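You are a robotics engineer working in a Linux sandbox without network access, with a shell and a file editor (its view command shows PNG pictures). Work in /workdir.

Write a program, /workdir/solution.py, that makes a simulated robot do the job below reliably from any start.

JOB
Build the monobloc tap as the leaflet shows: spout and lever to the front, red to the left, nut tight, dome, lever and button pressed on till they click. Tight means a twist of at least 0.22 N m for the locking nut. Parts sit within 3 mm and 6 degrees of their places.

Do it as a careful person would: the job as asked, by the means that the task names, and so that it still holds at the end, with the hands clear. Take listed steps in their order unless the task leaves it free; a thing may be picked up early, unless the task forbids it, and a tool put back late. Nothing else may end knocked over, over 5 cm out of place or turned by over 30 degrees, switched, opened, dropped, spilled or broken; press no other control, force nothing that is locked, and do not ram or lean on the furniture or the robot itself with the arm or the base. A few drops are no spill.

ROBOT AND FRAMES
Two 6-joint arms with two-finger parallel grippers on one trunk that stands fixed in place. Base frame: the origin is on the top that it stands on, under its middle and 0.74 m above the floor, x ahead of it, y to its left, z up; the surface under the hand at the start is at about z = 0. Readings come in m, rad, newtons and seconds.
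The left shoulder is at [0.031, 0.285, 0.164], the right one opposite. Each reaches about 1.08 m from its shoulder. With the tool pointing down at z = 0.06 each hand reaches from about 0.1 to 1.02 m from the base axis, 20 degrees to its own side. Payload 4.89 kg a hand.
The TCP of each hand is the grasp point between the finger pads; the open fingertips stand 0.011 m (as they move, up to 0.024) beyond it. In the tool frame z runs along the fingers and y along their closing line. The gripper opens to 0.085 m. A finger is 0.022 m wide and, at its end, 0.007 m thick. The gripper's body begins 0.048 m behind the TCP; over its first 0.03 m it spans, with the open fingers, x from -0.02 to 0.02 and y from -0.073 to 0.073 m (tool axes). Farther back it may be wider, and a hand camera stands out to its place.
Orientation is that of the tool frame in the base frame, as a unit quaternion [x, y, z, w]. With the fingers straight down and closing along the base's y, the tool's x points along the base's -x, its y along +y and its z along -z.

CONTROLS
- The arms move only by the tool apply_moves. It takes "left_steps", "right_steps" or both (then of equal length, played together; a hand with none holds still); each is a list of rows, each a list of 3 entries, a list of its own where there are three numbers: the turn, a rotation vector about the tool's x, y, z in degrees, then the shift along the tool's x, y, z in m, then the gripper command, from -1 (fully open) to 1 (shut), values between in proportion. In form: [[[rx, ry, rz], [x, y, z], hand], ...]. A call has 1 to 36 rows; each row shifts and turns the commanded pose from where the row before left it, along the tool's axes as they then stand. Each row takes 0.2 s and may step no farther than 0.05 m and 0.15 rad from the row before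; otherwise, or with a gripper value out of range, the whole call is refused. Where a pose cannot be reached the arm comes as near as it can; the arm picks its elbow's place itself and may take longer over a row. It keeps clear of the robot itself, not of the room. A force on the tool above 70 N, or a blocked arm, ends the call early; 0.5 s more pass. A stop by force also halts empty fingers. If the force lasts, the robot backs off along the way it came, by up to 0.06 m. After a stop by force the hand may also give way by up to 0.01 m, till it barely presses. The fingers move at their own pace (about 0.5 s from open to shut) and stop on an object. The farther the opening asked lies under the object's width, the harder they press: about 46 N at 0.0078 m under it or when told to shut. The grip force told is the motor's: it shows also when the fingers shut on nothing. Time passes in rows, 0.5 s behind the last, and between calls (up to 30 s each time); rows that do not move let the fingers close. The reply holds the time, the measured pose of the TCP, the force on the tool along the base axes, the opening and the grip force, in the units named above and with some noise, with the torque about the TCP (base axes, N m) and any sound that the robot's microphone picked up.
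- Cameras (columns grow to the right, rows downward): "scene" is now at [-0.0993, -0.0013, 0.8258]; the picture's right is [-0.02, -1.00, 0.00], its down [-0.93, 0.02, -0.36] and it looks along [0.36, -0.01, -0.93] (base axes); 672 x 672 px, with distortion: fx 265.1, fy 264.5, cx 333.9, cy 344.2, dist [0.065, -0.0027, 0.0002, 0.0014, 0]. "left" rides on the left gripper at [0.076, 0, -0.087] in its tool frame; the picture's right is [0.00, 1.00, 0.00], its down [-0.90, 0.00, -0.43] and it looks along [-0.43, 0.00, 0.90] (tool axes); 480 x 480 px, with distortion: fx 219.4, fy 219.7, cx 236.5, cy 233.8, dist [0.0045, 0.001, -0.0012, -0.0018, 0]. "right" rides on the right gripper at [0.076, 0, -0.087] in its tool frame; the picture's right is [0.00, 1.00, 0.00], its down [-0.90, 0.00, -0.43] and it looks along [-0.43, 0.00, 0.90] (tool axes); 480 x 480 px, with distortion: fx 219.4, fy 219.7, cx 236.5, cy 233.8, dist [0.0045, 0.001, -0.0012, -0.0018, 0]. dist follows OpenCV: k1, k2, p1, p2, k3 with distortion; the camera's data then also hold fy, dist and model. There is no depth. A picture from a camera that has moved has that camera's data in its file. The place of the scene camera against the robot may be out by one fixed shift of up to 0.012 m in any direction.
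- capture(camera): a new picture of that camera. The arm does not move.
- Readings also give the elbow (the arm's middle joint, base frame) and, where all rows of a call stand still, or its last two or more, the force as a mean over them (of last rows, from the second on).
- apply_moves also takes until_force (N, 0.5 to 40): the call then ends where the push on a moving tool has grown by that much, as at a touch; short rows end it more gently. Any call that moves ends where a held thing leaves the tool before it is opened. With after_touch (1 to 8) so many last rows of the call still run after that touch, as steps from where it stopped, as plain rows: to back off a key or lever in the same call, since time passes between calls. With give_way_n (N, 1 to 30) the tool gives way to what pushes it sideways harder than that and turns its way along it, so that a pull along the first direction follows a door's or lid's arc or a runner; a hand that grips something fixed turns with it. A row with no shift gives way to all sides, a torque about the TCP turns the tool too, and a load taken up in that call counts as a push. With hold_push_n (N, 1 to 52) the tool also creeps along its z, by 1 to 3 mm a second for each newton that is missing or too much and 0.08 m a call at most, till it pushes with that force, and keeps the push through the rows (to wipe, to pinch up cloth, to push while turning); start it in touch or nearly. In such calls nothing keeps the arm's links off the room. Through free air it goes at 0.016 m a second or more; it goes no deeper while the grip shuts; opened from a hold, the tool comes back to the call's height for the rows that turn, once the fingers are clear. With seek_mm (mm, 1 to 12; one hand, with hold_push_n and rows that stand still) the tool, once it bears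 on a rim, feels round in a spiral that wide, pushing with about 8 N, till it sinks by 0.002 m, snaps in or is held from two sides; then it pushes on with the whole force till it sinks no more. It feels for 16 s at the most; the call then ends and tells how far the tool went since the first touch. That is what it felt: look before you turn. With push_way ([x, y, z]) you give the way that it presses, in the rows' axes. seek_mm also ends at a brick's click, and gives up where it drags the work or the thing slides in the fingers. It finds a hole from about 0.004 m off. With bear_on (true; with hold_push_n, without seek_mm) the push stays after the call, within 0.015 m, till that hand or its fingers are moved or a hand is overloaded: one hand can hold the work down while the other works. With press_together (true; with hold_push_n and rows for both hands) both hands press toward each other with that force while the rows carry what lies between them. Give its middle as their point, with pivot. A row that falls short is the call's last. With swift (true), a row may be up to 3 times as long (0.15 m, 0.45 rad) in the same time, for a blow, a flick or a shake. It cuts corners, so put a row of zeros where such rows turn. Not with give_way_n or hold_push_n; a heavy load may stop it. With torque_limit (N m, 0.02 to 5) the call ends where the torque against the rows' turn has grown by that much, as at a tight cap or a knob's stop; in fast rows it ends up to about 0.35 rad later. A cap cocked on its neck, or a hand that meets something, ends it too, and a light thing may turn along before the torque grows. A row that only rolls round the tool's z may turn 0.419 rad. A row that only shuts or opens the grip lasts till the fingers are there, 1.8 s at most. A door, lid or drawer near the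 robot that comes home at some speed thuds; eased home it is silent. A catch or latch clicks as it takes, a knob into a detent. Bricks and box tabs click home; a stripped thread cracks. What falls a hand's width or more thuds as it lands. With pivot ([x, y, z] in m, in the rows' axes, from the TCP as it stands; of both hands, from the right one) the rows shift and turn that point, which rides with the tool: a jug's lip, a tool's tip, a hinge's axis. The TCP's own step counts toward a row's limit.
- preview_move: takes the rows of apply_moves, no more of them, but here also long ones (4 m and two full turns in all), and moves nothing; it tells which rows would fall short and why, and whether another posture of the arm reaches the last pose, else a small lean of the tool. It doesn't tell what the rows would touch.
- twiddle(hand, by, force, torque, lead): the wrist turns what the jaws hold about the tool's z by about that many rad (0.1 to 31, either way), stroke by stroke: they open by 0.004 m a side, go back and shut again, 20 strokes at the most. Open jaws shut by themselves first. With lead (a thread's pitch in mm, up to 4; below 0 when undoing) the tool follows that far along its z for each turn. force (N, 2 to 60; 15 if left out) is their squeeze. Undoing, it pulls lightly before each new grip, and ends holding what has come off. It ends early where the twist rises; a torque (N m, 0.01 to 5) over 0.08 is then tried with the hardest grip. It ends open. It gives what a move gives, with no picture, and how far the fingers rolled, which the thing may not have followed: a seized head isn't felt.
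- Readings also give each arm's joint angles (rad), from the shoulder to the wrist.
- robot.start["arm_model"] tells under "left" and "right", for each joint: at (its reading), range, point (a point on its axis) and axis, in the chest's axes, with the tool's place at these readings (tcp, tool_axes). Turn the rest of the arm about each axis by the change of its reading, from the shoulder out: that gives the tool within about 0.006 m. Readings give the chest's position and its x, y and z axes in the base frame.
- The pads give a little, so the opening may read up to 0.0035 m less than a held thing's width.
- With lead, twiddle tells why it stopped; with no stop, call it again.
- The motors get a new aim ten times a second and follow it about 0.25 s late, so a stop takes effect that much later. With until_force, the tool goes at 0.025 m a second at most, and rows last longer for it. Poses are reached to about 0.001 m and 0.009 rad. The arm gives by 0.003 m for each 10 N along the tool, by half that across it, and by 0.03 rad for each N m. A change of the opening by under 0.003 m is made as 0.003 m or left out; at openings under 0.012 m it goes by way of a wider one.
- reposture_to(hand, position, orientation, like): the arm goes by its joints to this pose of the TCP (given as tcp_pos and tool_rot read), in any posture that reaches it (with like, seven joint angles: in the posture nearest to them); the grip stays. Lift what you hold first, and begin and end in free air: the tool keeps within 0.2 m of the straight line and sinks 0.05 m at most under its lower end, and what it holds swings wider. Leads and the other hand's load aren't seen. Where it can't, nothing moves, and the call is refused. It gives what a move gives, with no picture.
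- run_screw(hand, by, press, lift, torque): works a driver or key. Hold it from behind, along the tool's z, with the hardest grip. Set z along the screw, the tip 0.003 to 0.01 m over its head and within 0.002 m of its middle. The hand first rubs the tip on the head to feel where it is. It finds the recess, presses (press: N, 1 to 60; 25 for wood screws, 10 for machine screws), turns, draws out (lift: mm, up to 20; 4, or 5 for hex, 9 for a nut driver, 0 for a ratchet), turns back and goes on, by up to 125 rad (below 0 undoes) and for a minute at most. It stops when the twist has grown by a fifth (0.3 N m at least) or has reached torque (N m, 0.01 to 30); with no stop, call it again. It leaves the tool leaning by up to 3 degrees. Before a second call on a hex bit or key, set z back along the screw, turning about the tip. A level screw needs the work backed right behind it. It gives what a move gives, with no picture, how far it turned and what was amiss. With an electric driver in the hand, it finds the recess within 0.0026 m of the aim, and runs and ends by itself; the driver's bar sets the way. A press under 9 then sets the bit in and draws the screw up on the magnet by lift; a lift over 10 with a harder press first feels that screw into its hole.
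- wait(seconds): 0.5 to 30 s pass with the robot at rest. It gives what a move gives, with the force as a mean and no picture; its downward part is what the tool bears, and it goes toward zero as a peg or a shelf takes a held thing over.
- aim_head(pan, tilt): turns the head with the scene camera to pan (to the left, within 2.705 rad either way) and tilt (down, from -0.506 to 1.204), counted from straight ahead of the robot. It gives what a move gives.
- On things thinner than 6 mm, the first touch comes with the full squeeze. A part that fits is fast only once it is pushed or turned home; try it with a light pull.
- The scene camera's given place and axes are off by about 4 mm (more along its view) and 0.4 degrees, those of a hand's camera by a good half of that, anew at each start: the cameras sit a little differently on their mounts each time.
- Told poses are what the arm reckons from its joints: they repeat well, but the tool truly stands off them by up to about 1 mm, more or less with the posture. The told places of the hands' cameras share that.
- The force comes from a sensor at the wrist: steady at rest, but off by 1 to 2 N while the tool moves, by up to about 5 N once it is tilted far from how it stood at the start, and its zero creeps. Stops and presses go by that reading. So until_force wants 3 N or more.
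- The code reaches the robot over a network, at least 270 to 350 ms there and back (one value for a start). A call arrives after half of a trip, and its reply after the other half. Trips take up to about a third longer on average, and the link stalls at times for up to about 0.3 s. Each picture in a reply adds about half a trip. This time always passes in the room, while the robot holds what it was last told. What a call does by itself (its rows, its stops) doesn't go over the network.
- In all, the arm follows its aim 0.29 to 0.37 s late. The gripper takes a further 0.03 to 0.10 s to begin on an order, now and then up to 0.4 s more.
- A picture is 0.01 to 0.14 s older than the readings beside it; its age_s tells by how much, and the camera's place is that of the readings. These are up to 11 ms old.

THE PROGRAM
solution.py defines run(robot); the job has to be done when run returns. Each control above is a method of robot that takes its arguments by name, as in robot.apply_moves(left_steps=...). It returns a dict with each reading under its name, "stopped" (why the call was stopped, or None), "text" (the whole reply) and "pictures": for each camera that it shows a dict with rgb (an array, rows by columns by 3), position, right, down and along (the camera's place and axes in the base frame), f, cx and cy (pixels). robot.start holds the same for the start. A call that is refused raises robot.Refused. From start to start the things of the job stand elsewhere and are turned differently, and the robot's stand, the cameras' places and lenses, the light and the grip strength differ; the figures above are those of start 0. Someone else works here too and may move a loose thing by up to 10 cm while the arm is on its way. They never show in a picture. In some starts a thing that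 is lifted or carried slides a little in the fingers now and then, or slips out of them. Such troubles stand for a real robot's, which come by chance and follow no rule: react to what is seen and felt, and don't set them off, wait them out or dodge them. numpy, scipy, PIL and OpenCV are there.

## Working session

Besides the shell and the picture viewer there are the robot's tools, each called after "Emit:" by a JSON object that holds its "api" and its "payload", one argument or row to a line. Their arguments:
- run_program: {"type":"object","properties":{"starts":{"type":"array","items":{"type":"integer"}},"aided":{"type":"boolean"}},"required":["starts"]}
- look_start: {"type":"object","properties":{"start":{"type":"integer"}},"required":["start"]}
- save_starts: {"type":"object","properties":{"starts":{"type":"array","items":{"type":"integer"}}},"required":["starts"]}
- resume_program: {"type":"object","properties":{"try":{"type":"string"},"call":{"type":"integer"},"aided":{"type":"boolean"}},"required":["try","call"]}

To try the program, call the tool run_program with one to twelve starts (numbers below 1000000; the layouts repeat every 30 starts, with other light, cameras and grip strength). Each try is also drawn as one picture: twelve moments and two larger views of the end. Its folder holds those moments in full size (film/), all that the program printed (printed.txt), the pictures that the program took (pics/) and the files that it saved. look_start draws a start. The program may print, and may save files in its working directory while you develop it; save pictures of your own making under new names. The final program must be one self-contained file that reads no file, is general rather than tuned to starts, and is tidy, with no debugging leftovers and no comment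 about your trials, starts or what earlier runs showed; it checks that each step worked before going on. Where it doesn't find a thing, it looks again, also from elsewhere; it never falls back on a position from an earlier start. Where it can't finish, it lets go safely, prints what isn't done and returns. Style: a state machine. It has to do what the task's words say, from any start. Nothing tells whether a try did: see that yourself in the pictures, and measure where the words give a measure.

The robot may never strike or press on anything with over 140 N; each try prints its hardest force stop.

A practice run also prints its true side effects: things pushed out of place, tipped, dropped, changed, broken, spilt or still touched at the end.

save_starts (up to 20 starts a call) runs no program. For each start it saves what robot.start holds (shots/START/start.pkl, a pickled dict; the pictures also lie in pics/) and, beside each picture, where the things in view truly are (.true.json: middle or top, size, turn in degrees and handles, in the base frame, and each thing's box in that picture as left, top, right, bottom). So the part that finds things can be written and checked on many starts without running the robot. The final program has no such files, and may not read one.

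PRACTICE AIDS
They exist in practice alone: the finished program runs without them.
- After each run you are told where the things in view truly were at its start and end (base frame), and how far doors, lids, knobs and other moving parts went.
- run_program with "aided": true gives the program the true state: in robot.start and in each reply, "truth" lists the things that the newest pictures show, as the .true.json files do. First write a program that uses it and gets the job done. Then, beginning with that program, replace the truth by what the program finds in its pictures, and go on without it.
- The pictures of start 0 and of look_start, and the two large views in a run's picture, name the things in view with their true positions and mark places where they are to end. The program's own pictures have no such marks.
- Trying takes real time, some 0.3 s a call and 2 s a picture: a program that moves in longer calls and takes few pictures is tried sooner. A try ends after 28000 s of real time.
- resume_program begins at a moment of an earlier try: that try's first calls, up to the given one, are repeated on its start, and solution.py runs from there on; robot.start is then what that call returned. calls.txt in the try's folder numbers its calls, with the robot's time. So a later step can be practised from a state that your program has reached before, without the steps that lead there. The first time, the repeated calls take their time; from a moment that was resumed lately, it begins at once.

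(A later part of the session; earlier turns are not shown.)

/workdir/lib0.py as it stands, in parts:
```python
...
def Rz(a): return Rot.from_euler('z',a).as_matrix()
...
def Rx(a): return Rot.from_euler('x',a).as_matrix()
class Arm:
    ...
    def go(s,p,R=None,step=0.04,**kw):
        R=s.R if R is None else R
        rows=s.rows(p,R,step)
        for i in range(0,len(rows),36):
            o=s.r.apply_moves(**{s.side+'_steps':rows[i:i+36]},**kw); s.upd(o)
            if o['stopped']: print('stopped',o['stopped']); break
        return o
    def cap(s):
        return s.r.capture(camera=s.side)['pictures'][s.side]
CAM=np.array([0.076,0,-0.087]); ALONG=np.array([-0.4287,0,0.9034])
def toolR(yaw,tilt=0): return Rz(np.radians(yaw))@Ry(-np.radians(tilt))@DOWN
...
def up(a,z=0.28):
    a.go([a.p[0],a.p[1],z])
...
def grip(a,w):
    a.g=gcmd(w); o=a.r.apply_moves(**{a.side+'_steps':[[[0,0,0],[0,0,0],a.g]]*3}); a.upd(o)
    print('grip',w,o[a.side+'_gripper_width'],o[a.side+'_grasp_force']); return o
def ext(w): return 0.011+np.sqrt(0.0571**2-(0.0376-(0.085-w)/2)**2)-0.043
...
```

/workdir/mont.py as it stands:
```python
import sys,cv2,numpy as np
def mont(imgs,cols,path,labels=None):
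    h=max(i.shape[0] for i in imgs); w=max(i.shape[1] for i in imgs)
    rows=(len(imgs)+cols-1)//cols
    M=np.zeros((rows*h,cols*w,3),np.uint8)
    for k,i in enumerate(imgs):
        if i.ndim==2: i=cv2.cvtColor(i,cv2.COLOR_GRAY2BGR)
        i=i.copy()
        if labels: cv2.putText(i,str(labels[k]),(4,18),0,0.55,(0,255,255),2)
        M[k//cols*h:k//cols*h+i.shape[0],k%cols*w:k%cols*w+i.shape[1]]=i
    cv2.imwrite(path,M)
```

View /workdir/v/b.png

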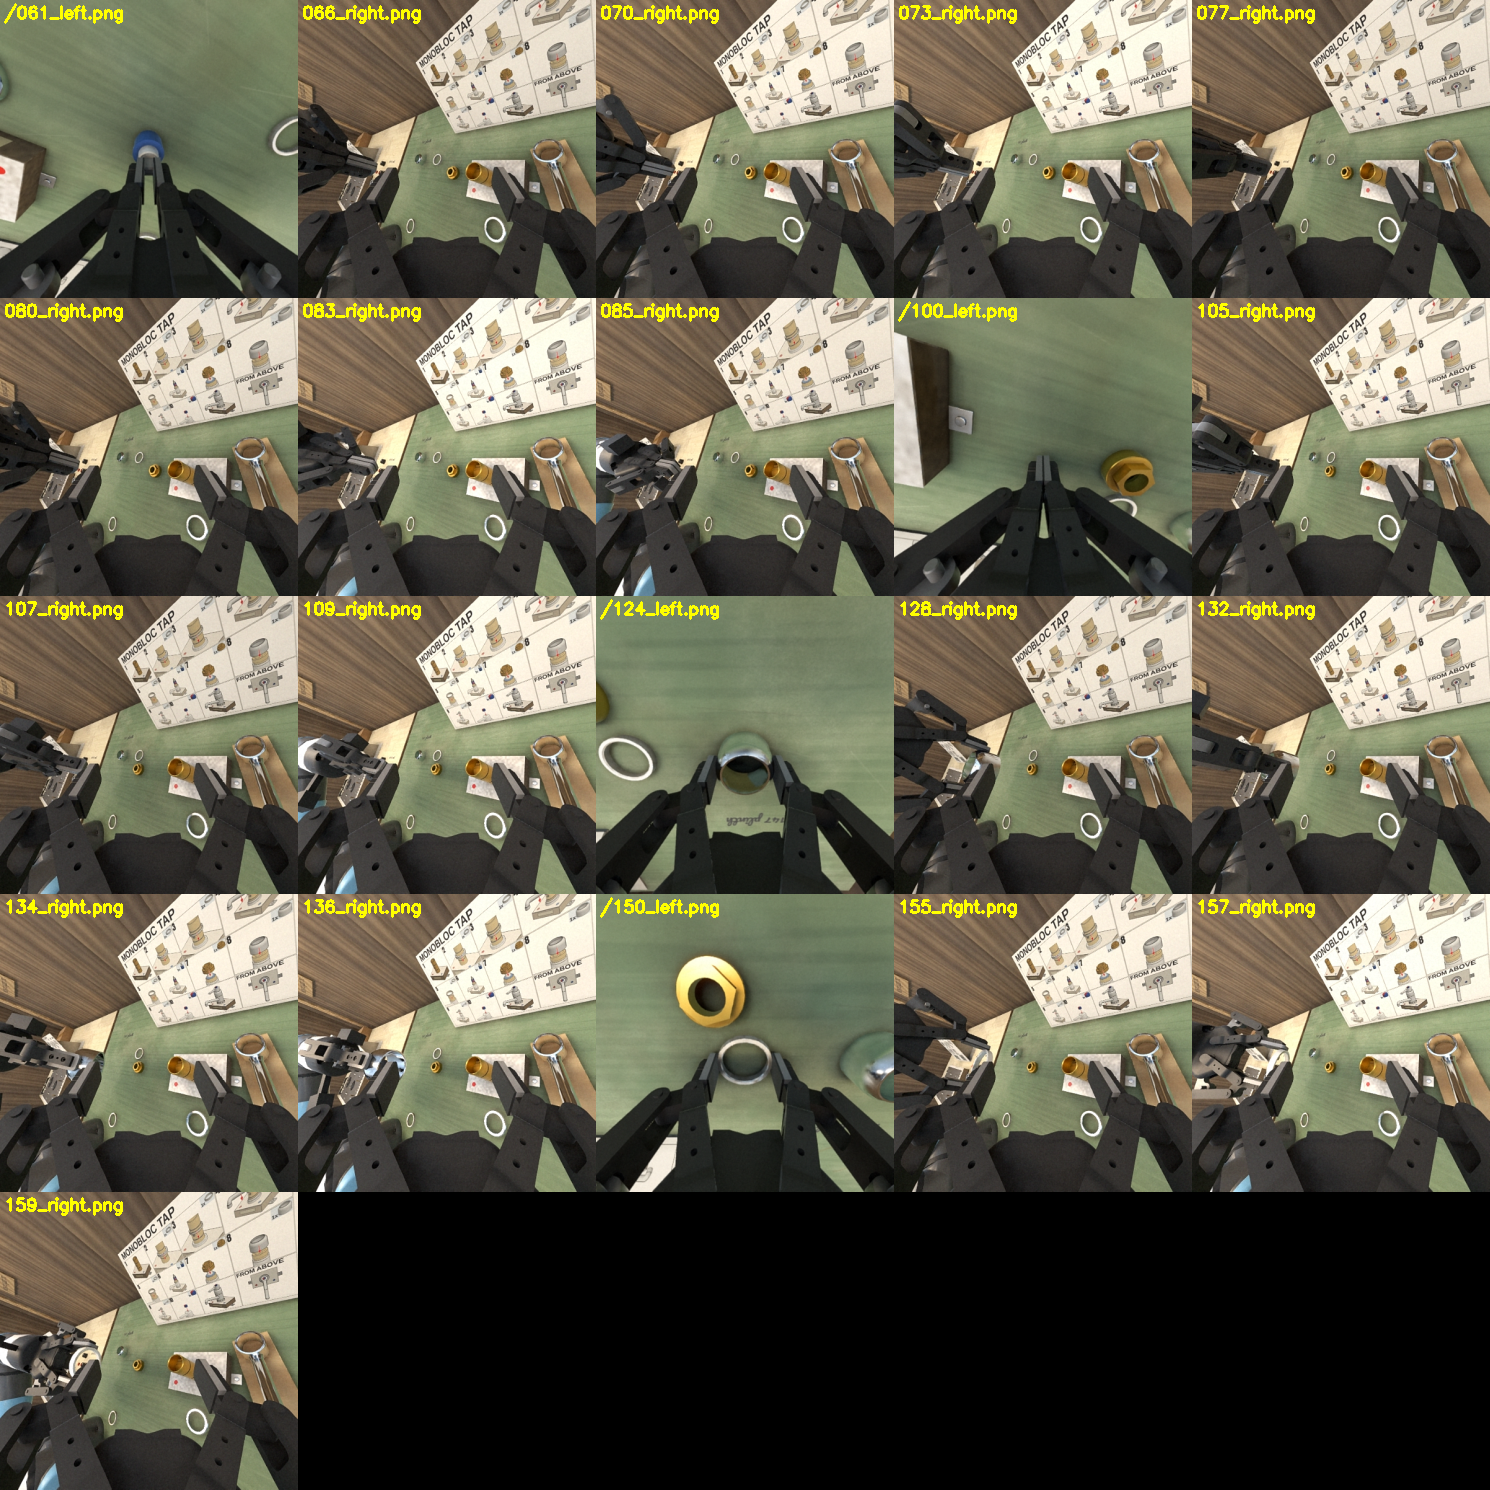

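```bash
cd /workdir; cat >> lib0.py <<'E'
def truth(o,name): return [t for t in o['truth'] if t['name']==name]
E
cat lib0.py > solution.py; cat >> solution.py <<'E'
import json
LOG=[]
def shot(v,h,tag):
    pic=v.cap(); LOG.append((tag,pic,h.p.copy(),h.R.copy())); pickle.dump(LOG,open('log.pkl','wb'))
def show(h,v,sgn,P,drop,yaws,tilts,tag):
    up(h,P[2]+drop)
    for yw in yaws:
        h.go(P+[0,0,drop],toolR(yw)); shot(v,h,f'{tag} yaw {yw}')
    for t in tilts:
        R=Rx(np.radians(-sgn*t))@toolR(yaws[-1])
        h.go(P-R[:,2]*drop,R); shot(v,h,f'{tag} tilt {t}')
    h.go(P+[0,0,drop],toolR(yaws[-1]))
def run(robot):
    a=Arm(robot,'right'); b=Arm(robot,'left')
    P=np.array([0.42,0.14,0.30])
    Rv=Rz(np.radians(-15))@np.column_stack([[-1,0,0],[0,0,1],[0,1,0]]).astype(float)
    grip(a,0.0)
    C=P-Rv[:,2]*0.1
    a.go(C-Rv@CAM,Rv); print(a.o['text']); a.go(C-Rv@CAM,Rv)
    for (name,w,tip,drop,yaws,dy) in [('chrome dome',0.053,0.015,0.02,(90,0),None),('locking nut',0.03,0.017,0.028,(0,),60),('chrome base ring',0.057,0.002,0.02,(0,),None),('tap cartridge',0.010,0.052,0.045,(-90,-45,0,45,90,135,0),0)]:
        t=truth(robot.start,name)[0]; xy=t['centre']
        b.go([max(b.p[0],0.3),0.3,0.3],toolR(0))
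        if name=='tap cartridge':
            a.go(a.p+[0,-0.05,0.15]); 
        b.go([xy[0]+0.03,xy[1],0.15],toolR(0)); o=robot.capture(camera='left'); t=truth(o,name)[0]; xy=t['centre']; print(t)
        yw=0 if dy is None else (t['yaw']+dy)
        z=tip+ext(w)-0.0004
        grip(b,min(0.085,w+0.03)); b.go([xy[0],xy[1],z+0.03],toolR(yw)); b.go([xy[0],xy[1],z],toolR(yw),step=0.01); grip(b,0); b.cap()
        up(b,0.2)
        if name=='tap cartridge':
            b.go([0.3,0.2,0.25]); a.go(C-Rv@CAM,Rv)
        show(b,a,1,P,drop,yaws,(35,65),name)
        if name=='tap cartridge': break
        b.go([xy[0],xy[1]+0.03,0.3],toolR(yw)); b.go([xy[0],xy[1],z+0.03]); b.go([xy[0],xy[1],z+0.001],toolR(yw),step=0.01); grip(b,min(0.085,w+0.03)); up(b,0.15)
E
python3 - <<'E'
import re
s=open('/workdir/solution.py').read()
s=s.replace("""        if name=='tap cartridge':
            a.go(a.p+[0,-0.05,0.15]); 
""","").replace("""        if name=='tap cartridge':
            b.go([0.3,0.2,0.25]); a.go(C-Rv@CAM,Rv)
""","").replace("P=np.array([0.42,0.14,0.30])","P=np.array([0.42,0.14,0.33])")
open('/workdir/solution.py','w').write(s)
E
```

```text
(no output)
```

Emit:
{"api": "run_program", "payload": {
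  "starts": [5],
  "aided": true
}}

```text
start 5: the program ran to its end; ended at 162 s after 100 calls; force stops 0; side effects: none; picture: runs/007_start5/film.png
truly, at the start (base frame, m): chrome base ring middle [0.332, 0.186, 0.005], turned -4.0 degrees; bearing ring middle [0.52, 0.217, 0.004], turned -161.0 degrees; bearing ring middle [0.177, 0.057, 0.004], turned 174.0 degrees; swivel spout middle [0.4, -0.241, 0.028], turned -49.0 degrees; tap cartridge middle [0.153, 0.178, 0.033], turned 152.0 degrees; locking nut middle [0.407, 0.246, 0.013], turned -84.0 degrees; chrome dome middle [0.395, 0.349, 0.018], turned 47.0 degrees; tap lever middle [0.446, -0.409, 0.018], turned -64.0 degrees; red and blue button middle [0.512, -0.324, 0.005], turned 72.0 degrees; leaflet middle [0.664, -0.035, 0.133], turned -90.0 degrees; spout rest middle [0.395, -0.249, 0.031], turned -89.0 degrees
truly, at the end (base frame, m): chrome base ring middle [0.332, 0.187, 0.005], turned -7.0 degrees; bearing ring middle [0.52, 0.217, 0.004], turned -161.0 degrees; bearing ring middle [0.177, 0.057, 0.004], turned 174.0 degrees; swivel spout middle [0.4, -0.241, 0.028], turned -49.0 degrees; tap cartridge middle [0.153, 0.178, 0.033], turned 152.0 degrees; locking nut middle [0.408, 0.246, 0.013], turned -80.0 degrees; chrome dome middle [0.395, 0.349, 0.018], turned 47.0 degrees; red and blue button middle [0.512, -0.324, 0.005], turned 72.0 degrees; leaflet middle [0.664, -0.035, 0.133], turned -90.0 degrees
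grip 0.0 0.0 32.8
time_s: 5.4
left_tcp_pos: [0.4895, 0.2746, 0.4049]
left_tool_rot: [0.0, 1.0, 0.0, 0.001]
left_force: [0.0, 0.0, 0.1]
left_wrist_torque: [0.01, -0.01, -0.01]
left_gripper_width: 0.0851
left_grasp_force: 0.0
left_joint angles: [0.026, -0.129, 0.0, 1.543, 1.415, 1.571, 0.026]
left_elbow: [0.0049, 0.414, 0.5859]
right_tcp_pos: [0.4892, 0.1067, 0.3305]
right_tool_rot: [0.093, 0.703, 0.699, 0.093]
right_force: [-1.7, -0.2, 0.3]
right_wrist_torque: [0.02, 0.0, -0.12]
right_gripper_width: 0.0
right_grasp_force: 32.8
right_joint angles: [0.386, 0.499, 0.0, 1.965, 4.026, 0.648, 1.564]
right_elbow: [0.2459, -0.337, 0.5371]
right joints allow a turn about the tool's z of: [1.396, -4.538]
chest position: [0.0, 0.0001, 0.164]
chest axes: [[1.0, 0.0001, 0.0], [-0.0001, 1.0, 0.0], [0.0, 0.0, 1.0]]
head pan, tilt: [0.058, 1.103]
{'name': 'chrome dome', 'centre': [0.395, 0.349, 0.018], 'size': [0.053, 0.053, 0.035], 'yaw': 47.0, 'tilt': 0, 'foot_top_z': [0.0, 0.035]}
grip 0.08299999999999999 0.0851 0.1
grip 0 0.0529 44.6
grip 0.08299999999999999 0.0828 0.0
{'name': 'locking nut', 'centre': [0.407, 0.246, 0.013], 'size': [0.047, 0.047, 0.026], 'yaw': -84.0, 'tilt': 0, 'foot_top_z': [0.0, 0.026]}
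grip 0.06 0.06 0.2
grip 0 0.0368 44.9
grip 0.06 0.0605 0.0
{'name': 'chrome base ring', 'centre': [0.332, 0.186, 0.005], 'size': [0.057, 0.057, 0.01], 'yaw': -4.0, 'tilt': 0, 'foot_top_z': [0.0, 0.01]}
grip 0.085 0.0851 0.0
grip 0 0.0568 44.3
stopped stopped in row 5 (left hand): the held thing left the tool; the commanded pose is now the measured one
grip 0.085 0.0851 0.2
{'name': 'tap cartridge', 'centre': [0.153, 0.178, 0.033], 'size': [0.035, 0.035, 0.066], 'yaw': 152.0, 'tilt': 0, 'foot_top_z': [0.0, 0.066]}
grip 0.04 0.04 0.1
grip 0 0.0 34.4
```

```bash
cd /workdir; ls runs/007_start5; cat runs/007_start5/calls.txt | sed -n '50,80p' | tr '\n' ';'; python3 -c "
from mont import *
import pickle,glob
L=pickle.load(open(glob.glob('runs/007_start5/**/log.pkl',recursive=True)[0],'rb'))
for l in L: print(l[0],l[2])
L=[l for l in L if 'cart' not in l[0]]
mont([cv2.resize(np.ascontiguousarray(np.rot90(l[1]['rgb'][0:280,100:380,::-1],-1)),None,fx=1.4,fy=1.4,interpolation=cv2.INTER_CUBIC) for l in L],4,'v/b.png',[l[0] for l in L])
"
```

```text
calls.txt
film
film.png
log.pkl
pics
printed.txt
solution.py
50 81.5 s apply_moves;51 83.5 s apply_moves;52 83.8 s capture;53 85.7 s apply_moves;54 87.3 s apply_moves;55 89.0 s apply_moves;56 91.0 s apply_moves;57 91.4 s capture;58 93.4 s apply_moves;59 95.2 s apply_moves;60 96.7 s apply_moves;61 97.0 s capture;62 99.2 s apply_moves;63 99.5 s capture;64 101.4 s apply_moves;65 101.7 s capture;66 104.7 s apply_moves;67 106.4 s apply_moves;68 108.8 s apply_moves;69 110.3 s apply_moves;70 112.9 s apply_moves;71 114.6 s apply_moves;72 116.6 s apply_moves;73 118.9 s apply_moves;74 119.3 s capture;75 121.4 s apply_moves;76 126.0 s apply_moves;77 127.2 s apply_moves;78 128.9 s apply_moves;79 129.2 s capture;80 130.9 s apply_moves;chrome dome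 yaw 90 [0.4203 0.1395 0.3495]
chrome dome yaw 0 [0.4214 0.1396 0.3494]
chrome dome tilt 35 [0.4193 0.1513 0.3465]
chrome dome tilt 65 [0.4205 0.1589 0.3388]
locking nut yaw 0 [0.4204 0.1396 0.3574]
locking nut tilt 35 [0.4198 0.157  0.3538]
locking nut tilt 65 [0.4202 0.1658 0.3421]
chrome base ring yaw 0 [0.4209 0.1395 0.3505]
chrome base ring tilt 35 [0.4196 0.1517 0.3462]
chrome base ring tilt 65 [0.4198 0.1581 0.3393]
tap cartridge yaw -90 [0.1599 0.1806 0.3756]
tap cartridge yaw -45 [0.1621 0.1813 0.3758]
tap cartridge yaw 0 [0.4204 0.1404 0.3752]
tap cartridge yaw 45 [0.4201 0.1403 0.3749]
tap cartridge yaw 90 [0.419  0.1395 0.3748]
tap cartridge yaw 135 [0.4203 0.1401 0.3746]
tap cartridge yaw 0 [0.4205 0.1402 0.3749]
tap cartridge tilt 35 [0.4198 0.1659 0.3669]
tap cartridge tilt 65 [0.4208 0.1809 0.3487]
```

View /workdir/v/b.png

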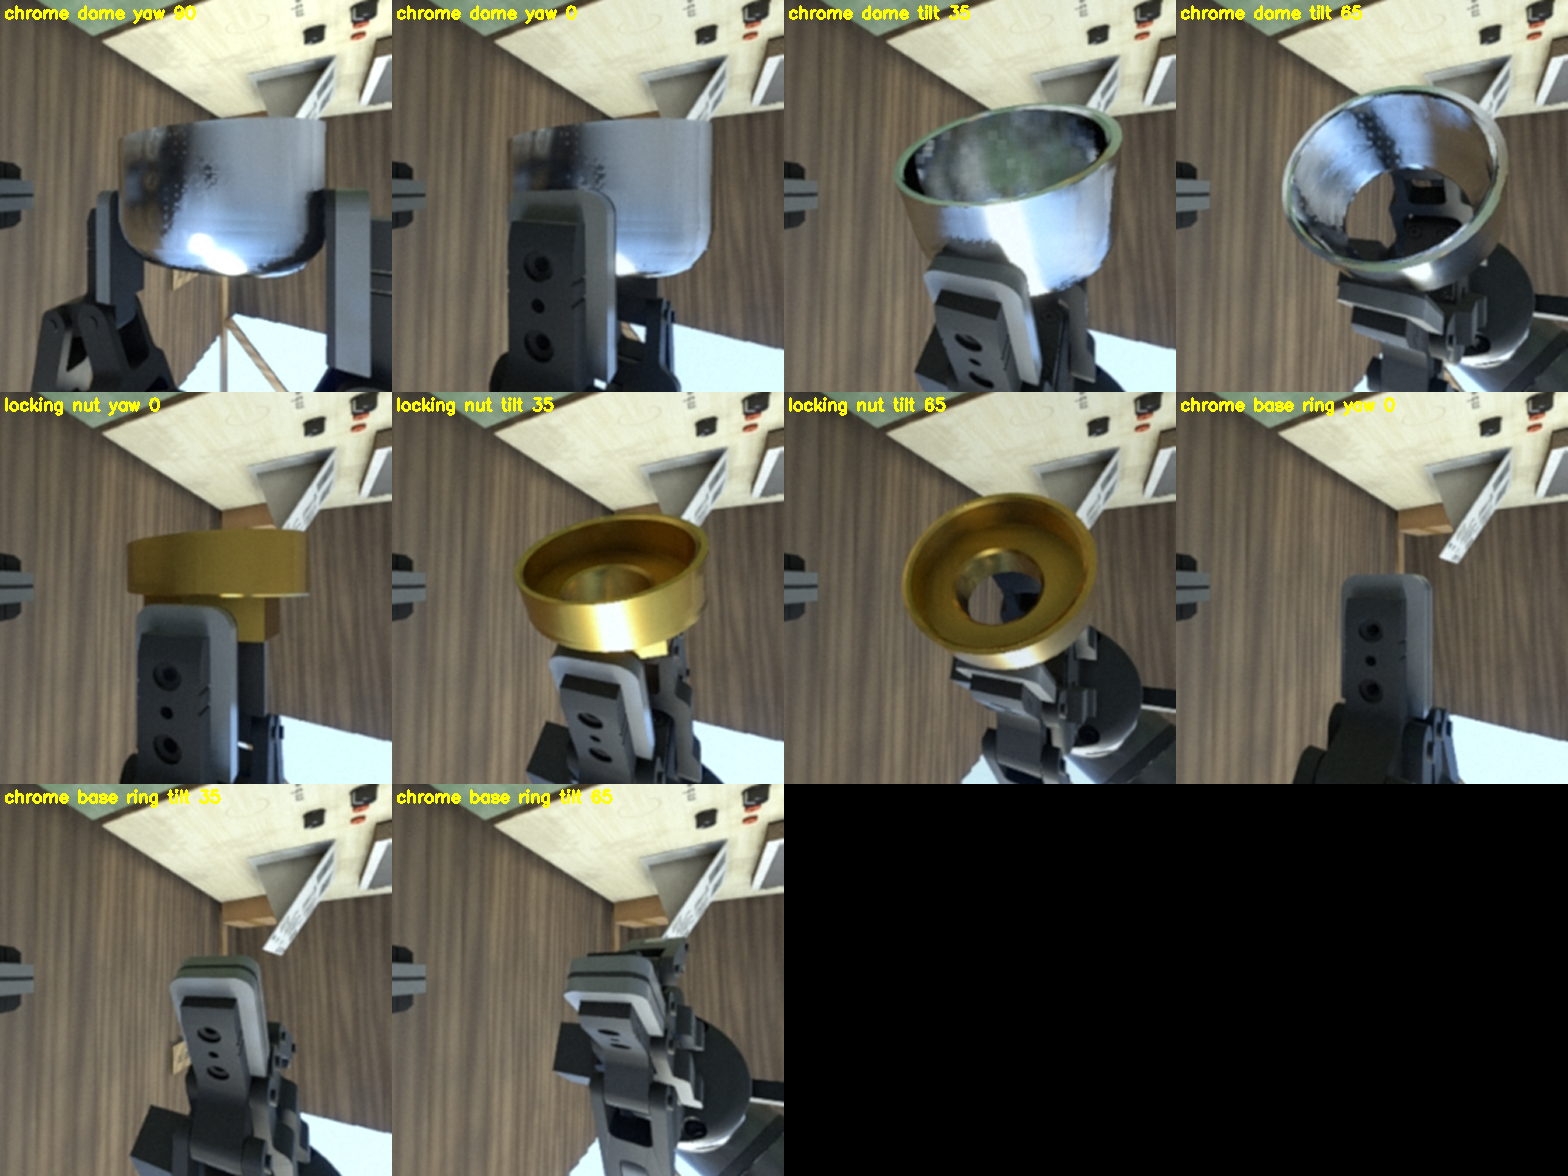

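```bash
cd /workdir; cat lib0.py > solution.py; cat >> solution.py <<'E'
LOG=[]
def shot(v,h,tag):
    pic=v.cap(); LOG.append((tag,pic,h.p.copy(),h.R.copy())); pickle.dump(LOG,open('log.pkl','wb'))
def show(h,v,sgn,P,drop,yaws,tilts,tag):
    up(h,P[2]+drop)
    for yw in yaws:
        h.go(P+[0,0,drop],toolR(yw)); shot(v,h,f'{tag} yaw {yw}')
    for t in tilts:
        R=Rx(np.radians(-sgn*t))@toolR(yaws[-1])
        h.go(P-R[:,2]*drop,R); shot(v,h,f'{tag} tilt {t}')
    h.go(P+[0,0,drop],toolR(yaws[-1]))
def wrap(a,p): return (a+p/2)%p-p/2
def run(robot):
    a=Arm(robot,'right'); b=Arm(robot,'left')
    P=np.array([0.42,0.14,0.33])
    Rv=Rz(np.radians(-15))@np.column_stack([[-1,0,0],[0,0,1],[0,1,0]]).astype(float)
    grip(a,0.0)
    C=P-Rv[:,2]*0.1
    a.go(C-Rv@CAM,Rv); a.go(C-Rv@CAM,Rv)
    for (name,w,tip,drop,yaws,dy) in [('tap cartridge',0.010,0.052,0.045,(-90,-45,0,45,90,0),0),('chrome base ring',0.057,0.001,0.02,(90,),None)]:
        t=truth(robot.start,name)[0]; xy=t['centre']
        b.go([max(b.p[0],0.3),0.3,0.25],toolR(0))
        b.go([xy[0]+0.03,xy[1],0.15],toolR(0)); o=robot.capture(camera='left'); t=truth(o,name)[0]; xy=t['centre']; print(t)
        yw=0 if dy is None else wrap(t['yaw']+dy,90)
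        z=tip+ext(w)-0.0004
        grip(b,min(0.085,w+0.03)); b.go([xy[0],xy[1],z+0.03],toolR(yw)); b.go([xy[0],xy[1],z],toolR(yw),step=0.01); grip(b,0); b.cap()
        up(b,0.2)
        show(b,a,1,P,drop,yaws,(35,65),name)
        b.go([xy[0],xy[1]+0.03,0.3],toolR(yw)); b.go([xy[0],xy[1],z+0.03]); b.go([xy[0],xy[1],z+0.001],toolR(yw),step=0.01); grip(b,min(0.085,w+0.03)); up(b,0.15)
    b.go([0.42,0.35,0.3],toolR(0)); a.go([0.42,-0.3,0.3],toolR(0)); 
    P=np.array([0.42,-0.14,0.33])
    Rv=Rz(np.radians(15))@np.column_stack([[-1,0,0],[0,0,-1],[0,-1,0]]).astype(float)
    grip(b,0.0); C=P-Rv[:,2]*0.1
    b.go(C-Rv@CAM,Rv); b.go(C-Rv@CAM,Rv)
    for (name,w,tip,drop,yaws,off) in [('tap lever',0.04,0.012,0.02,(45,0,-60,0),0.0365),('red and blue button',0.018,0.003,0.025,(90,),0),('swivel spout',0.051,0.05,0.03,(30,0),0.0765)]:
        t=truth(robot.start,name)[0]; xy=t['centre']
        a.go([max(a.p[0],0.3),-0.3,0.25],toolR(0))
        a.go([xy[0]+0.03,xy[1],0.2],toolR(0)); o=robot.capture(camera='right'); t=truth(o,name)[0]; print(t)
        yw=t['yaw']+90 if off else 0
        xy=np.array(t['centre'][:2])+off*np.array([np.cos(np.radians(yw)),np.sin(np.radians(yw))])
        z=tip+ext(w)-0.0004
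        grip(a,min(0.085,w+0.03)); a.go([xy[0],xy[1],z+0.06],toolR(yw)); a.go([xy[0],xy[1],z],toolR(yw),step=0.01); grip(a,0); a.cap()
        up(a,0.2)
        show(a,b,-1,P,drop,yaws,(35,65),name)
        a.go([xy[0],xy[1],0.3],toolR(yw)); a.go([xy[0],xy[1],z+0.06]); a.go([xy[0],xy[1],z+0.001],toolR(yw),step=0.01); grip(a,min(0.085,w+0.03)); up(a,0.15)
E
```

```text
(no output)
```

Emit:
{"api": "run_program", "payload": {
  "starts": [20],
  "aided": true
}}

```text
start 20: the program ran to its end; ended at 238 s after 136 calls; force stops 5, the hardest at 105 N; side effects: none; picture: runs/008_start20/film.png
truly, at the start (base frame, m): chrome base ring middle [0.491, -0.057, 0.005], turned -85.0 degrees; bearing ring middle [0.417, 0.14, 0.004], turned -168.0 degrees; bearing ring middle [0.493, 0.05, 0.004], turned -101.0 degrees; swivel spout middle [0.37, -0.25, 0.056], turned -90.0 degrees; tap cartridge middle [0.296, 0.175, 0.033], turned 48.0 degrees; locking nut middle [0.418, 0.249, 0.013], turned -111.0 degrees; chrome dome middle [0.322, 0.335, 0.018], turned 76.0 degrees; tap lever middle [0.427, -0.406, 0.018], turned -14.0 degrees; red and blue button middle [0.32, -0.349, 0.005], turned -85.0 degrees; leaflet middle [0.664, -0.035, 0.133], turned -90.0 degrees; spout rest middle [0.37, -0.25, 0.031], turned -90.0 degrees; mixer tap carton middle [0.655, -0.465, 0.035], turned -93.0 degrees
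truly, at the end (base frame, m): chrome base ring middle [0.491, -0.057, 0.005], turned -85.0 degrees; bearing ring middle [0.417, 0.14, 0.004], turned -168.0 degrees; bearing ring middle [0.493, 0.05, 0.004], turned -101.0 degrees; swivel spout middle [0.461, -0.253, 0.033], turned 126.0 degrees; tap cartridge middle [0.296, 0.175, 0.033], turned 48.0 degrees; locking nut middle [0.418, 0.249, 0.013], turned -111.0 degrees; chrome dome middle [0.322, 0.335, 0.018], turned 76.0 degrees; tap lever middle [0.425, -0.329, 0.015], turned -76.0 degrees; red and blue button middle [0.321, -0.349, 0.005], turned -84.0 degrees; spout rest middle [0.371, -0.247, 0.031], turned -89.0 degrees; leaflet middle [0.664, -0.035, 0.133], turned -90.0 degrees; mixer tap carton middle [0.656, -0.465, 0.035], turned -93.0 degrees
grip 0.0 0.0 30.7
{'name': 'tap cartridge', 'centre': [0.296, 0.175, 0.033], 'size': [0.035, 0.035, 0.066], 'yaw': 48.0, 'tilt': 0, 'foot_top_z': [0.0, 0.066]}
grip 0.04 0.0404 0.1
grip 0 0.0088 41.8
grip 0.04 0.04 0.1
{'name': 'chrome base ring', 'centre': [0.491, -0.057, 0.005], 'size': [0.057, 0.057, 0.01], 'yaw': -85.0, 'tilt': 0, 'foot_top_z': [0.0, 0.01]}
grip 0.085 0.0848 0.1
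grip 0 0.0 33.0
stopped stopped in row 9 (left hand): the force on the tool passed its limit at 83 N (the readings are from after the stop) (hand on the other arm); the commanded pose is now the measured one
stopped stopped in row 3 (left hand): the force on the tool passed its limit at 105 N (the readings are from after the stop) (hand on the other arm); the commanded pose is now the measured one
stopped stopped in row 8 (left hand): the force on the tool passed its limit at 82 N (the readings are from after the stop) (hand on the other arm); the commanded pose is now the measured one
grip 0.085 0.0836 0.0
stopped stopped in row 4 (left hand): the force on the tool passed its limit at 91 N (the readings are from after the stop) (hand on the other arm); the commanded pose is now the measured one
grip 0.0 0.0 32.5
{'name': 'tap lever', 'centre': [0.427, -0.406, 0.018], 'size': [0.04, 0.113, 0.036], 'yaw': -14.0, 'tilt': 0, 'foot_top_z': [0.0, 0.036]}
grip 0.07 0.0704 0.0
grip 0 0.04 41.3
stopped stopped in row 4 (right hand): the held thing left the tool; the commanded pose is now the measured one
grip 0.07 0.0704 0.1
{'name': 'red and blue button', 'centre': [0.32, -0.349, 0.005], 'size': [0.018, 0.018, 0.009], 'yaw': -85.0, 'tilt': 0, 'foot_top_z': [0.0, 0.009]}
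grip 0.048 0.0484 0.2
grip 0 0.018 41.7
grip 0.048 0.0484 0.0
{'name': 'swivel spout', 'centre': [0.371, -0.247, 0.056], 'size': [0.051, 0.204, 0.093], 'yaw': -88.0, 'tilt': 0, 'foot_top_z': [0.009, 0.102]}
grip 0.08099999999999999 0.0812 0.2
grip 0 0.0508 41.6
stopped stopped in row 5 (right hand): the force on the tool passed its limit at 82 N (the readings are from after the stop); the commanded pose is now the measured one
stopped stopped in row 12 (right hand): the held thing left the tool; the commanded pose is now the measured one
grip 0.08099999999999999 0.0808 0.1
```

```bash
cd /workdir; python3 -c "
from mont import *
import pickle,glob
L=pickle.load(open('runs/008_start20/log.pkl','rb'))
L=[l for l in L if 'base' not in l[0]]
print([l[0] for l in L])
L=[l for l in L if 'lever' not in l[0]]
mont([cv2.resize(np.ascontiguousarray(np.rot90(l[1]['rgb'][0:280,100:380,::-1],1 if 'cart' in l[0] else -1)),None,fx=1.4,fy=1.4,interpolation=cv2.INTER_CUBIC) for l in L[:12]],4,'v/b.png',[l[0] for l in L])
"
```

```text
['tap cartridge yaw -90', 'tap cartridge yaw -45', 'tap cartridge yaw 0', 'tap cartridge yaw 45', 'tap cartridge yaw 90', 'tap cartridge yaw 0', 'tap cartridge tilt 35', 'tap cartridge tilt 65', 'tap lever yaw 45', 'tap lever yaw 0', 'tap lever yaw -60', 'tap lever yaw 0', 'tap lever tilt 35', 'tap lever tilt 65', 'red and blue button yaw 90', 'red and blue button tilt 35', 'red and blue button tilt 65', 'swivel spout yaw 30', 'swivel spout yaw 0', 'swivel spout tilt 35', 'swivel spout tilt 65']
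```

View /workdir/v/b.png

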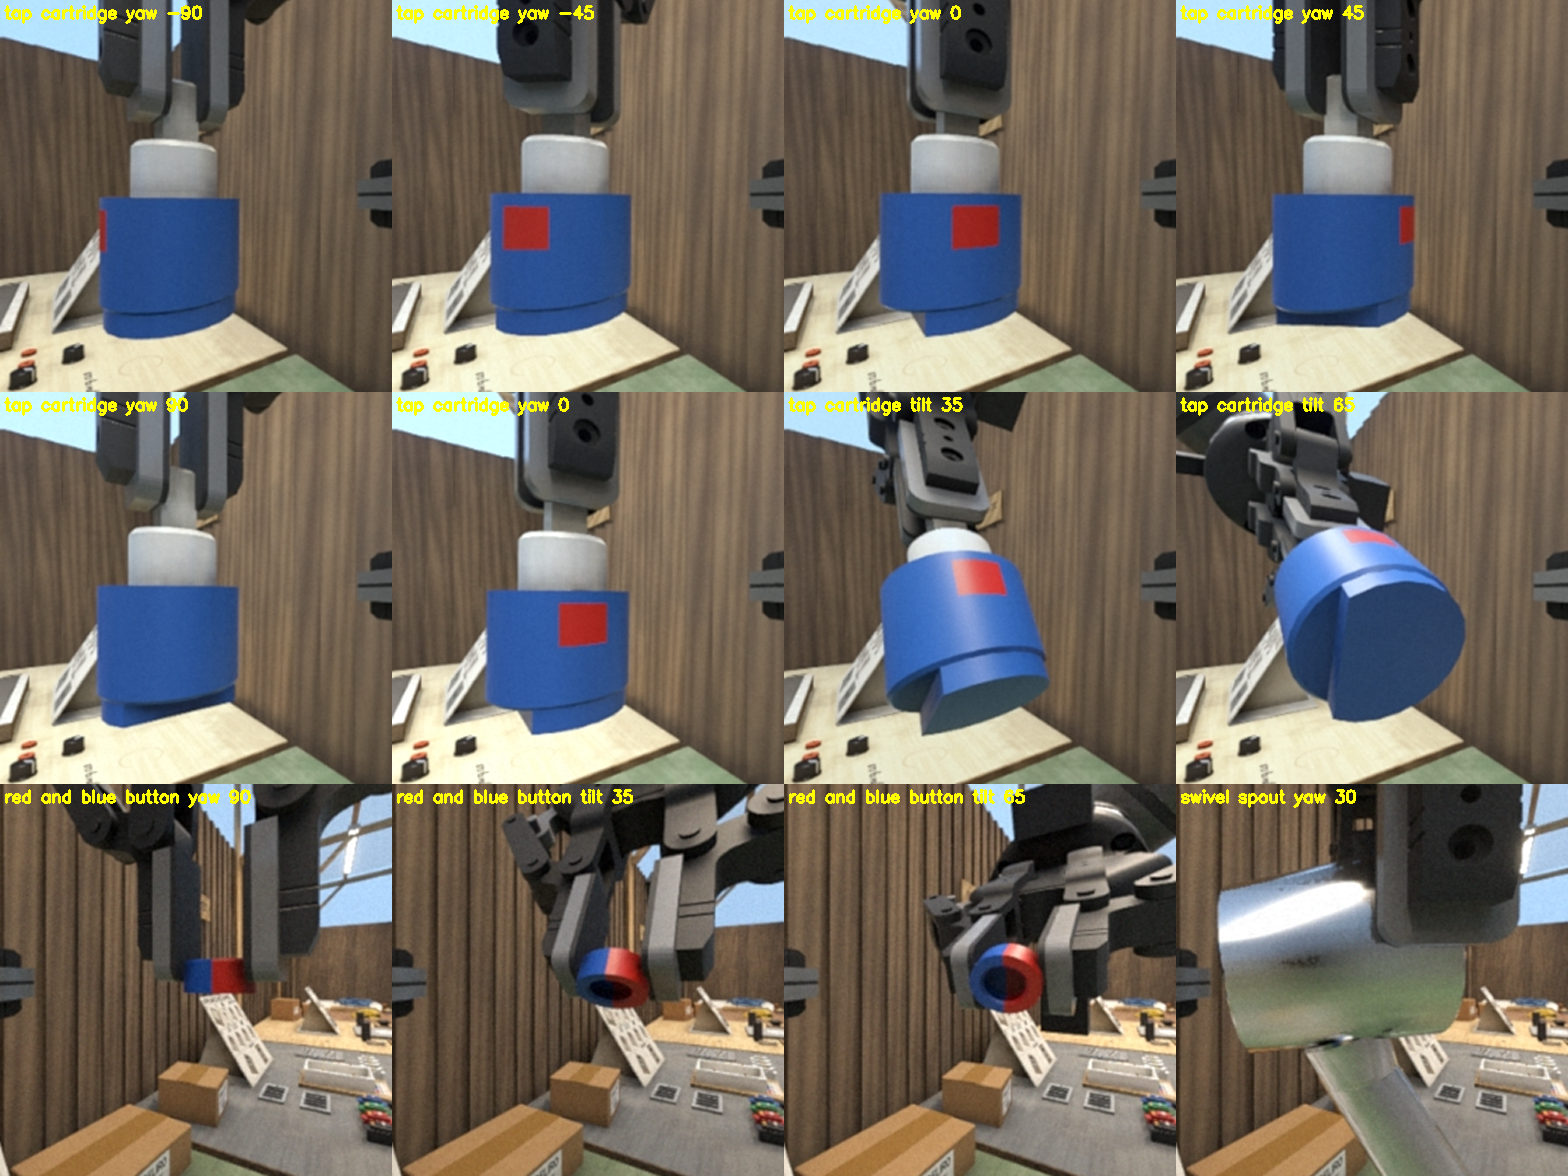

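```bash
cd /workdir
cat lib0.py > solution.py; cat >> solution.py <<'E'
def prev(a,p,R):
    rows=[]; Rc=a.R.copy(); pc=a.p.copy()
    for (pp,RR) in [([p[0],p[1],a.p[2]],R),(p,R)]:
        rv=Rot.from_matrix(Rc.T@RR).as_rotvec(); d=np.array(pp)-pc
        rows.append([list(np.degrees(rv)),list(Rc.T@d),a.g]); Rc=RR; pc=np.array(pp)
    o=a.r.preview_move(**{a.side+'_steps':rows})
    return o
def run(robot):
    a=Arm(robot,'right'); b=Arm(robot,'left')
    b.go([0.35,0.55,0.4],toolR(0)); print(b.o['left_joint angles'])
    a.go([0.4,-0.2,0.2],toolR(0))
    for p in [(0.174,-0.374),(0.151,-0.315),(0.211,-0.438),(0.2,-0.34),(0.25,-0.36),(0.28,-0.39),(0.094,-0.131),(0.082,-0.099),(0.106,-0.058),(0.148,0),(0.1,0.147),(0.164,0.315),(0.182,0.344),(0.228,0.37),(0.135,0.276),(0.113,0.241),(0.061,0.176)]:
        for yw in (0,90,-90):
            o=prev(a,[p[0],p[1],0.025],toolR(yw)); print(p,yw,{k:v for k,v in o.items() if k not in('pictures','truth')} if p[0]==0.174 and yw==0 else o['text'])
E
```

```text
(no output)
```

Emit:
{"api": "run_program", "payload": {
  "starts": [0]
}}

```text
start 0: the program ran to its end; ended at 24 s after 53 calls; force stops 0; side effects: none; picture: runs/009_start0/film.png
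truly, at the start (base frame, m): chrome base ring middle [0.322, 0.32, 0.005], turned 58.0 degrees; bearing ring middle [0.137, 0.09, 0.004], turned 45.0 degrees; bearing ring middle [0.165, 0.187, 0.004], turned -154.0 degrees; swivel spout middle [0.33, -0.343, 0.056], turned -90.0 degrees; tap cartridge middle [0.208, -0.151, 0.033], turned 4.0 degrees; locking nut middle [0.338, 0.074, 0.013], turned -61.0 degrees; chrome dome middle [0.494, 0.193, 0.018], turned -175.0 degrees; tap lever middle [0.457, -0.457, 0.018], turned -66.0 degrees; red and blue button middle [0.174, -0.374, 0.005], turned -59.0 degrees; leaflet middle [0.599, -0.102, 0.133], turned -82.0 degrees
truly, at the end (base frame, m): chrome base ring middle [0.322, 0.32, 0.005], turned 58.0 degrees; bearing ring middle [0.137, 0.09, 0.004], turned 45.0 degrees; bearing ring middle [0.165, 0.187, 0.004], turned -154.0 degrees; swivel spout middle [0.33, -0.343, 0.056], turned -90.0 degrees; tap cartridge middle [0.208, -0.151, 0.033], turned 4.0 degrees; locking nut middle [0.338, 0.074, 0.013], turned -61.0 degrees; chrome dome middle [0.494, 0.193, 0.018], turned -175.0 degrees; tap lever middle [0.457, -0.457, 0.018], turned -66.0 degrees; red and blue button middle [0.174, -0.374, 0.005], turned -59.0 degrees; leaflet middle [0.599, -0.102, 0.133], turned -82.0 degrees; spout rest middle [0.329, -0.343, 0.031], turned -90.0 degrees
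, 2 (row 1: the arm would meet the other arm; short by 0.12 m and 0.332 rad; no clear posture reaches the last pose from here)
(0.228, 0.37) 0 right hand would fall short: row 1, 2 (row 1: the arm would meet the other arm; short by 0.121 m and 0.0 rad; no clear posture reaches the last pose from here)
(0.228, 0.37) 90 right hand would fall short: row 1, 2 (row 1: the arm would meet the other arm; short by 0.16 m and 0.436 rad; no clear posture reaches the last pose from here)
(0.228, 0.37) -90 right hand would fall short: row 1, 2 (row 1: the arm would meet the other arm; short by 0.124 m and 0.332 rad; no clear posture reaches the last pose from here)
(0.135, 0.276) 0 right hand would fall short: row 1, 2 (row 1: the arm would meet the other arm; short by 0.128 m and 0.0 rad; no clear posture reaches the last pose from here)
(0.135, 0.276) 90 right hand would fall short: row 1, 2 (row 1: the arm would meet the other arm; short by 0.1 m and 0.279 rad; no clear posture reaches the last pose from here)
(0.135, 0.276) -90 right hand would fall short: row 1, 2 (row 1: the arm would meet the other arm; short by 0.138 m and 0.384 rad; no clear posture reaches the last pose from here)
(0.113, 0.241) 0 right hand would fall short: row 1, 2 (row 1: the arm would meet the other arm; short by 0.119 m and 0.0 rad; no clear posture reaches the last pose from here; it does with the tool turned by [0.524, 0.0, 0.0] rad about the base axes)
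(0.113, 0.241) 90 right hand would fall short: row 1, 2 (row 1: the arm would meet the other arm; short by 0.118 m and 0.349 rad; no clear posture reaches the last pose from here; it does with the tool turned by [0.0, -0.524, 0.0] rad about the base axes)
(0.113, 0.241) -90 right hand would fall short: row 1, 2 (row 1: the arm would meet the other arm; short by 0.121 m and 0.349 rad; no clear posture reaches the last pose from here; it does with the tool turned by [0.0, -0.524, 0.0] rad about the base axes)
(0.061, 0.176) 0 right hand would fall short: row 1, 2 (row 1: the arm would meet the other arm; short by 0.121 m and 0.0 rad; another posture of the arm reaches the last pose)
(0.061, 0.176) 90 right hand would fall short: row 1, 2 (row 1: the arm would meet the other arm; short by 0.121 m and 0.367 rad; another posture of the arm reaches the last pose)
(0.061, 0.176) -90 right hand would fall short: row 1, 2 (row 1: the arm would meet the other arm; short by 0.121 m and 0.367 rad; another posture of the arm reaches the last pose)
```

```bash
cd /workdir; sed 's/right hand would fall short://; s/the arm would meet/meet/; s/no clear posture reaches the last pose from here/NOPOST/; s/another posture of the arm reaches the last pose/OTHERPOST/; s/it does with the tool turned by/LEAN/; s/rad about the base axes//' runs/009_start0/printed.txt | cut -c1-330 | head -40
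```

```text
[-0.859, -0.469, 0.0, 1.784, 1.312, 1.567, -0.859]
(0.174, -0.374) 0 {'stopped': None, 'text': " row 1, 2 (row 1: meet the robot's body; short by 0.05 m and 0.0 rad; NOPOST)", 'right hand would fall short': "row 1, 2 (row 1: the arm would meet the robot's body; short by 0.05 m and 0.0 rad; no clear posture reaches the last pose from here)"}
(0.174, -0.374) 90  row 1, 2 (row 1: meet the robot's body; short by 0.07 m and 0.384 rad; NOPOST)
(0.174, -0.374) -90  row 1, 2 (row 1: meet the robot's body; short by 0.063 m and 0.332 rad; NOPOST)
(0.151, -0.315) 0  row 1, 2 (row 1: meet the robot's body; short by 0.027 m and 0.0 rad; NOPOST)
(0.151, -0.315) 90  row 1, 2 (row 1: meet the robot's body; short by 0.056 m and 0.314 rad; NOPOST; LEAN [-0.367, 0.367, 0.0] )
(0.151, -0.315) -90  row 1, 2 (row 1: meet the robot's body; short by 0.054 m and 0.297 rad; NOPOST; LEAN [-0.367, -0.367, 0.0] )
(0.211, -0.438) 0  row 1, 2 (row 1: meet the robot's body; short by 0.054 m and 0.0 rad; NOPOST; LEAN [0.0, 0.524, 0.0] )
(0.211, -0.438) 90  row 1, 2 (row 1: meet the robot's body; short by 0.059 m and 0.297 rad; NOPOST)
(0.211, -0.438) -90  row 1, 2 (row 1: meet the robot's body; short by 0.054 m and 0.279 rad; NOPOST)
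(0.2, -0.34) 0  row 1, 2 (row 1: meet the robot's body; short by 0.009 m and 0.0 rad; NOPOST; LEAN [-0.367, 0.367, 0.0] )
(0.2, -0.34) 90  row 1, 2 (row 1: meet the robot's body; short by 0.031 m and 0.192 rad; NOPOST; LEAN [-0.367, 0.367, 0.0] )
(0.2, -0.34) -90  row 1, 2 (row 1: meet the robot's body; short by 0.028 m and 0.175 rad; NOPOST; LEAN [0.0, 0.524, 0.0] )
(0.25, -0.36) 0  row 2 (row 2: meet the robot's body; short by 0.105 m and 0.0 rad; NOPOST; LEAN [-0.192, 0.192, 0.0] )
(0.25, -0.36) 90  row 2 (row 2: meet the robot's body; short by 0.138 m and 0.0 rad; OTHERPOST)
(0.25, -0.36) -90  row 2 (row 2: meet the robot's body; short by 0.138 m and 0.0 rad; OTHERPOST)
(0.28, -0.39) 0  row 2 (row 2: meet the robot's body; short by 0.03 m and 0.0 rad; NOPOST; LEAN [-0.192, 0.192, 0.0] )
(0.28, -0.39) 90  row 2 (row 2: meet the robot's body; short by 0.03 m and 0.0 rad; NOPOST; LEAN [-0.192, -0.192, 0.0] )
(0.28, -0.39) -90  row 2 (row 2: meet the robot's body; short by 0.03 m and 0.0 rad; NOPOST; LEAN [0.0, 0.262, 0.0] )
(0.094, -0.131) 0 every row is in reach
(0.094, -0.131) 90 every row is in reach
(0.094, -0.131) -90 every row is in reach
(0.082, -0.099) 0 every row is in reach
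(0.082, -0.099) 90 every row is in reach
(0.082, -0.099) -90 every row is in reach
(0.106, -0.058) 0 every row is in reach
(0.106, -0.058) 90 every row is in reach
(0.106, -0.058) -90 every row is in reach
(0.148, 0) 0 every row is in reach
(0.148, 0) 90 every row is in reach
(0.148, 0) -90 every row is in reach
(0.1, 0.147) 0  row 1, 2 (row 1: meet the other arm; short by 0.072 m and 0.0 rad; OTHERPOST)
(0.1, 0.147) 90  row 1, 2 (row 1: meet the other arm; short by 0.072 m and 0.244 rad; OTHERPOST)
(0.1, 0.147) -90  row 1, 2 (row 1: meet the other arm; short by 0.072 m and 0.244 rad; OTHERPOST)
(0.164, 0.315) 0  row 1, 2 (row 1: meet the other arm; short by 0.143 m and 0.0 rad; NOPOST)
(0.164, 0.315) 90  row 1, 2 (row 1: meet the other arm; short by 0.137 m and 0.384 rad; NOPOST)
(0.164, 0.315) -90  row 1, 2 (row 1: meet the other arm; short by 0.122 m and 0.332 rad; NOPOST)
(0.182, 0.344) 0  row 1, 2 (row 1: meet the other arm; short by 0.145 m and 0.0 rad; NOPOST)
(0.182, 0.344) 90  row 1, 2 (row 1: meet the other arm; short by 0.163 m and 0.454 rad; NOPOST)
(0.182, 0.344) -90  row 1, 2 (row 1: meet the other arm; short by 0.12 m and 0.332 rad; NOPOST)
```

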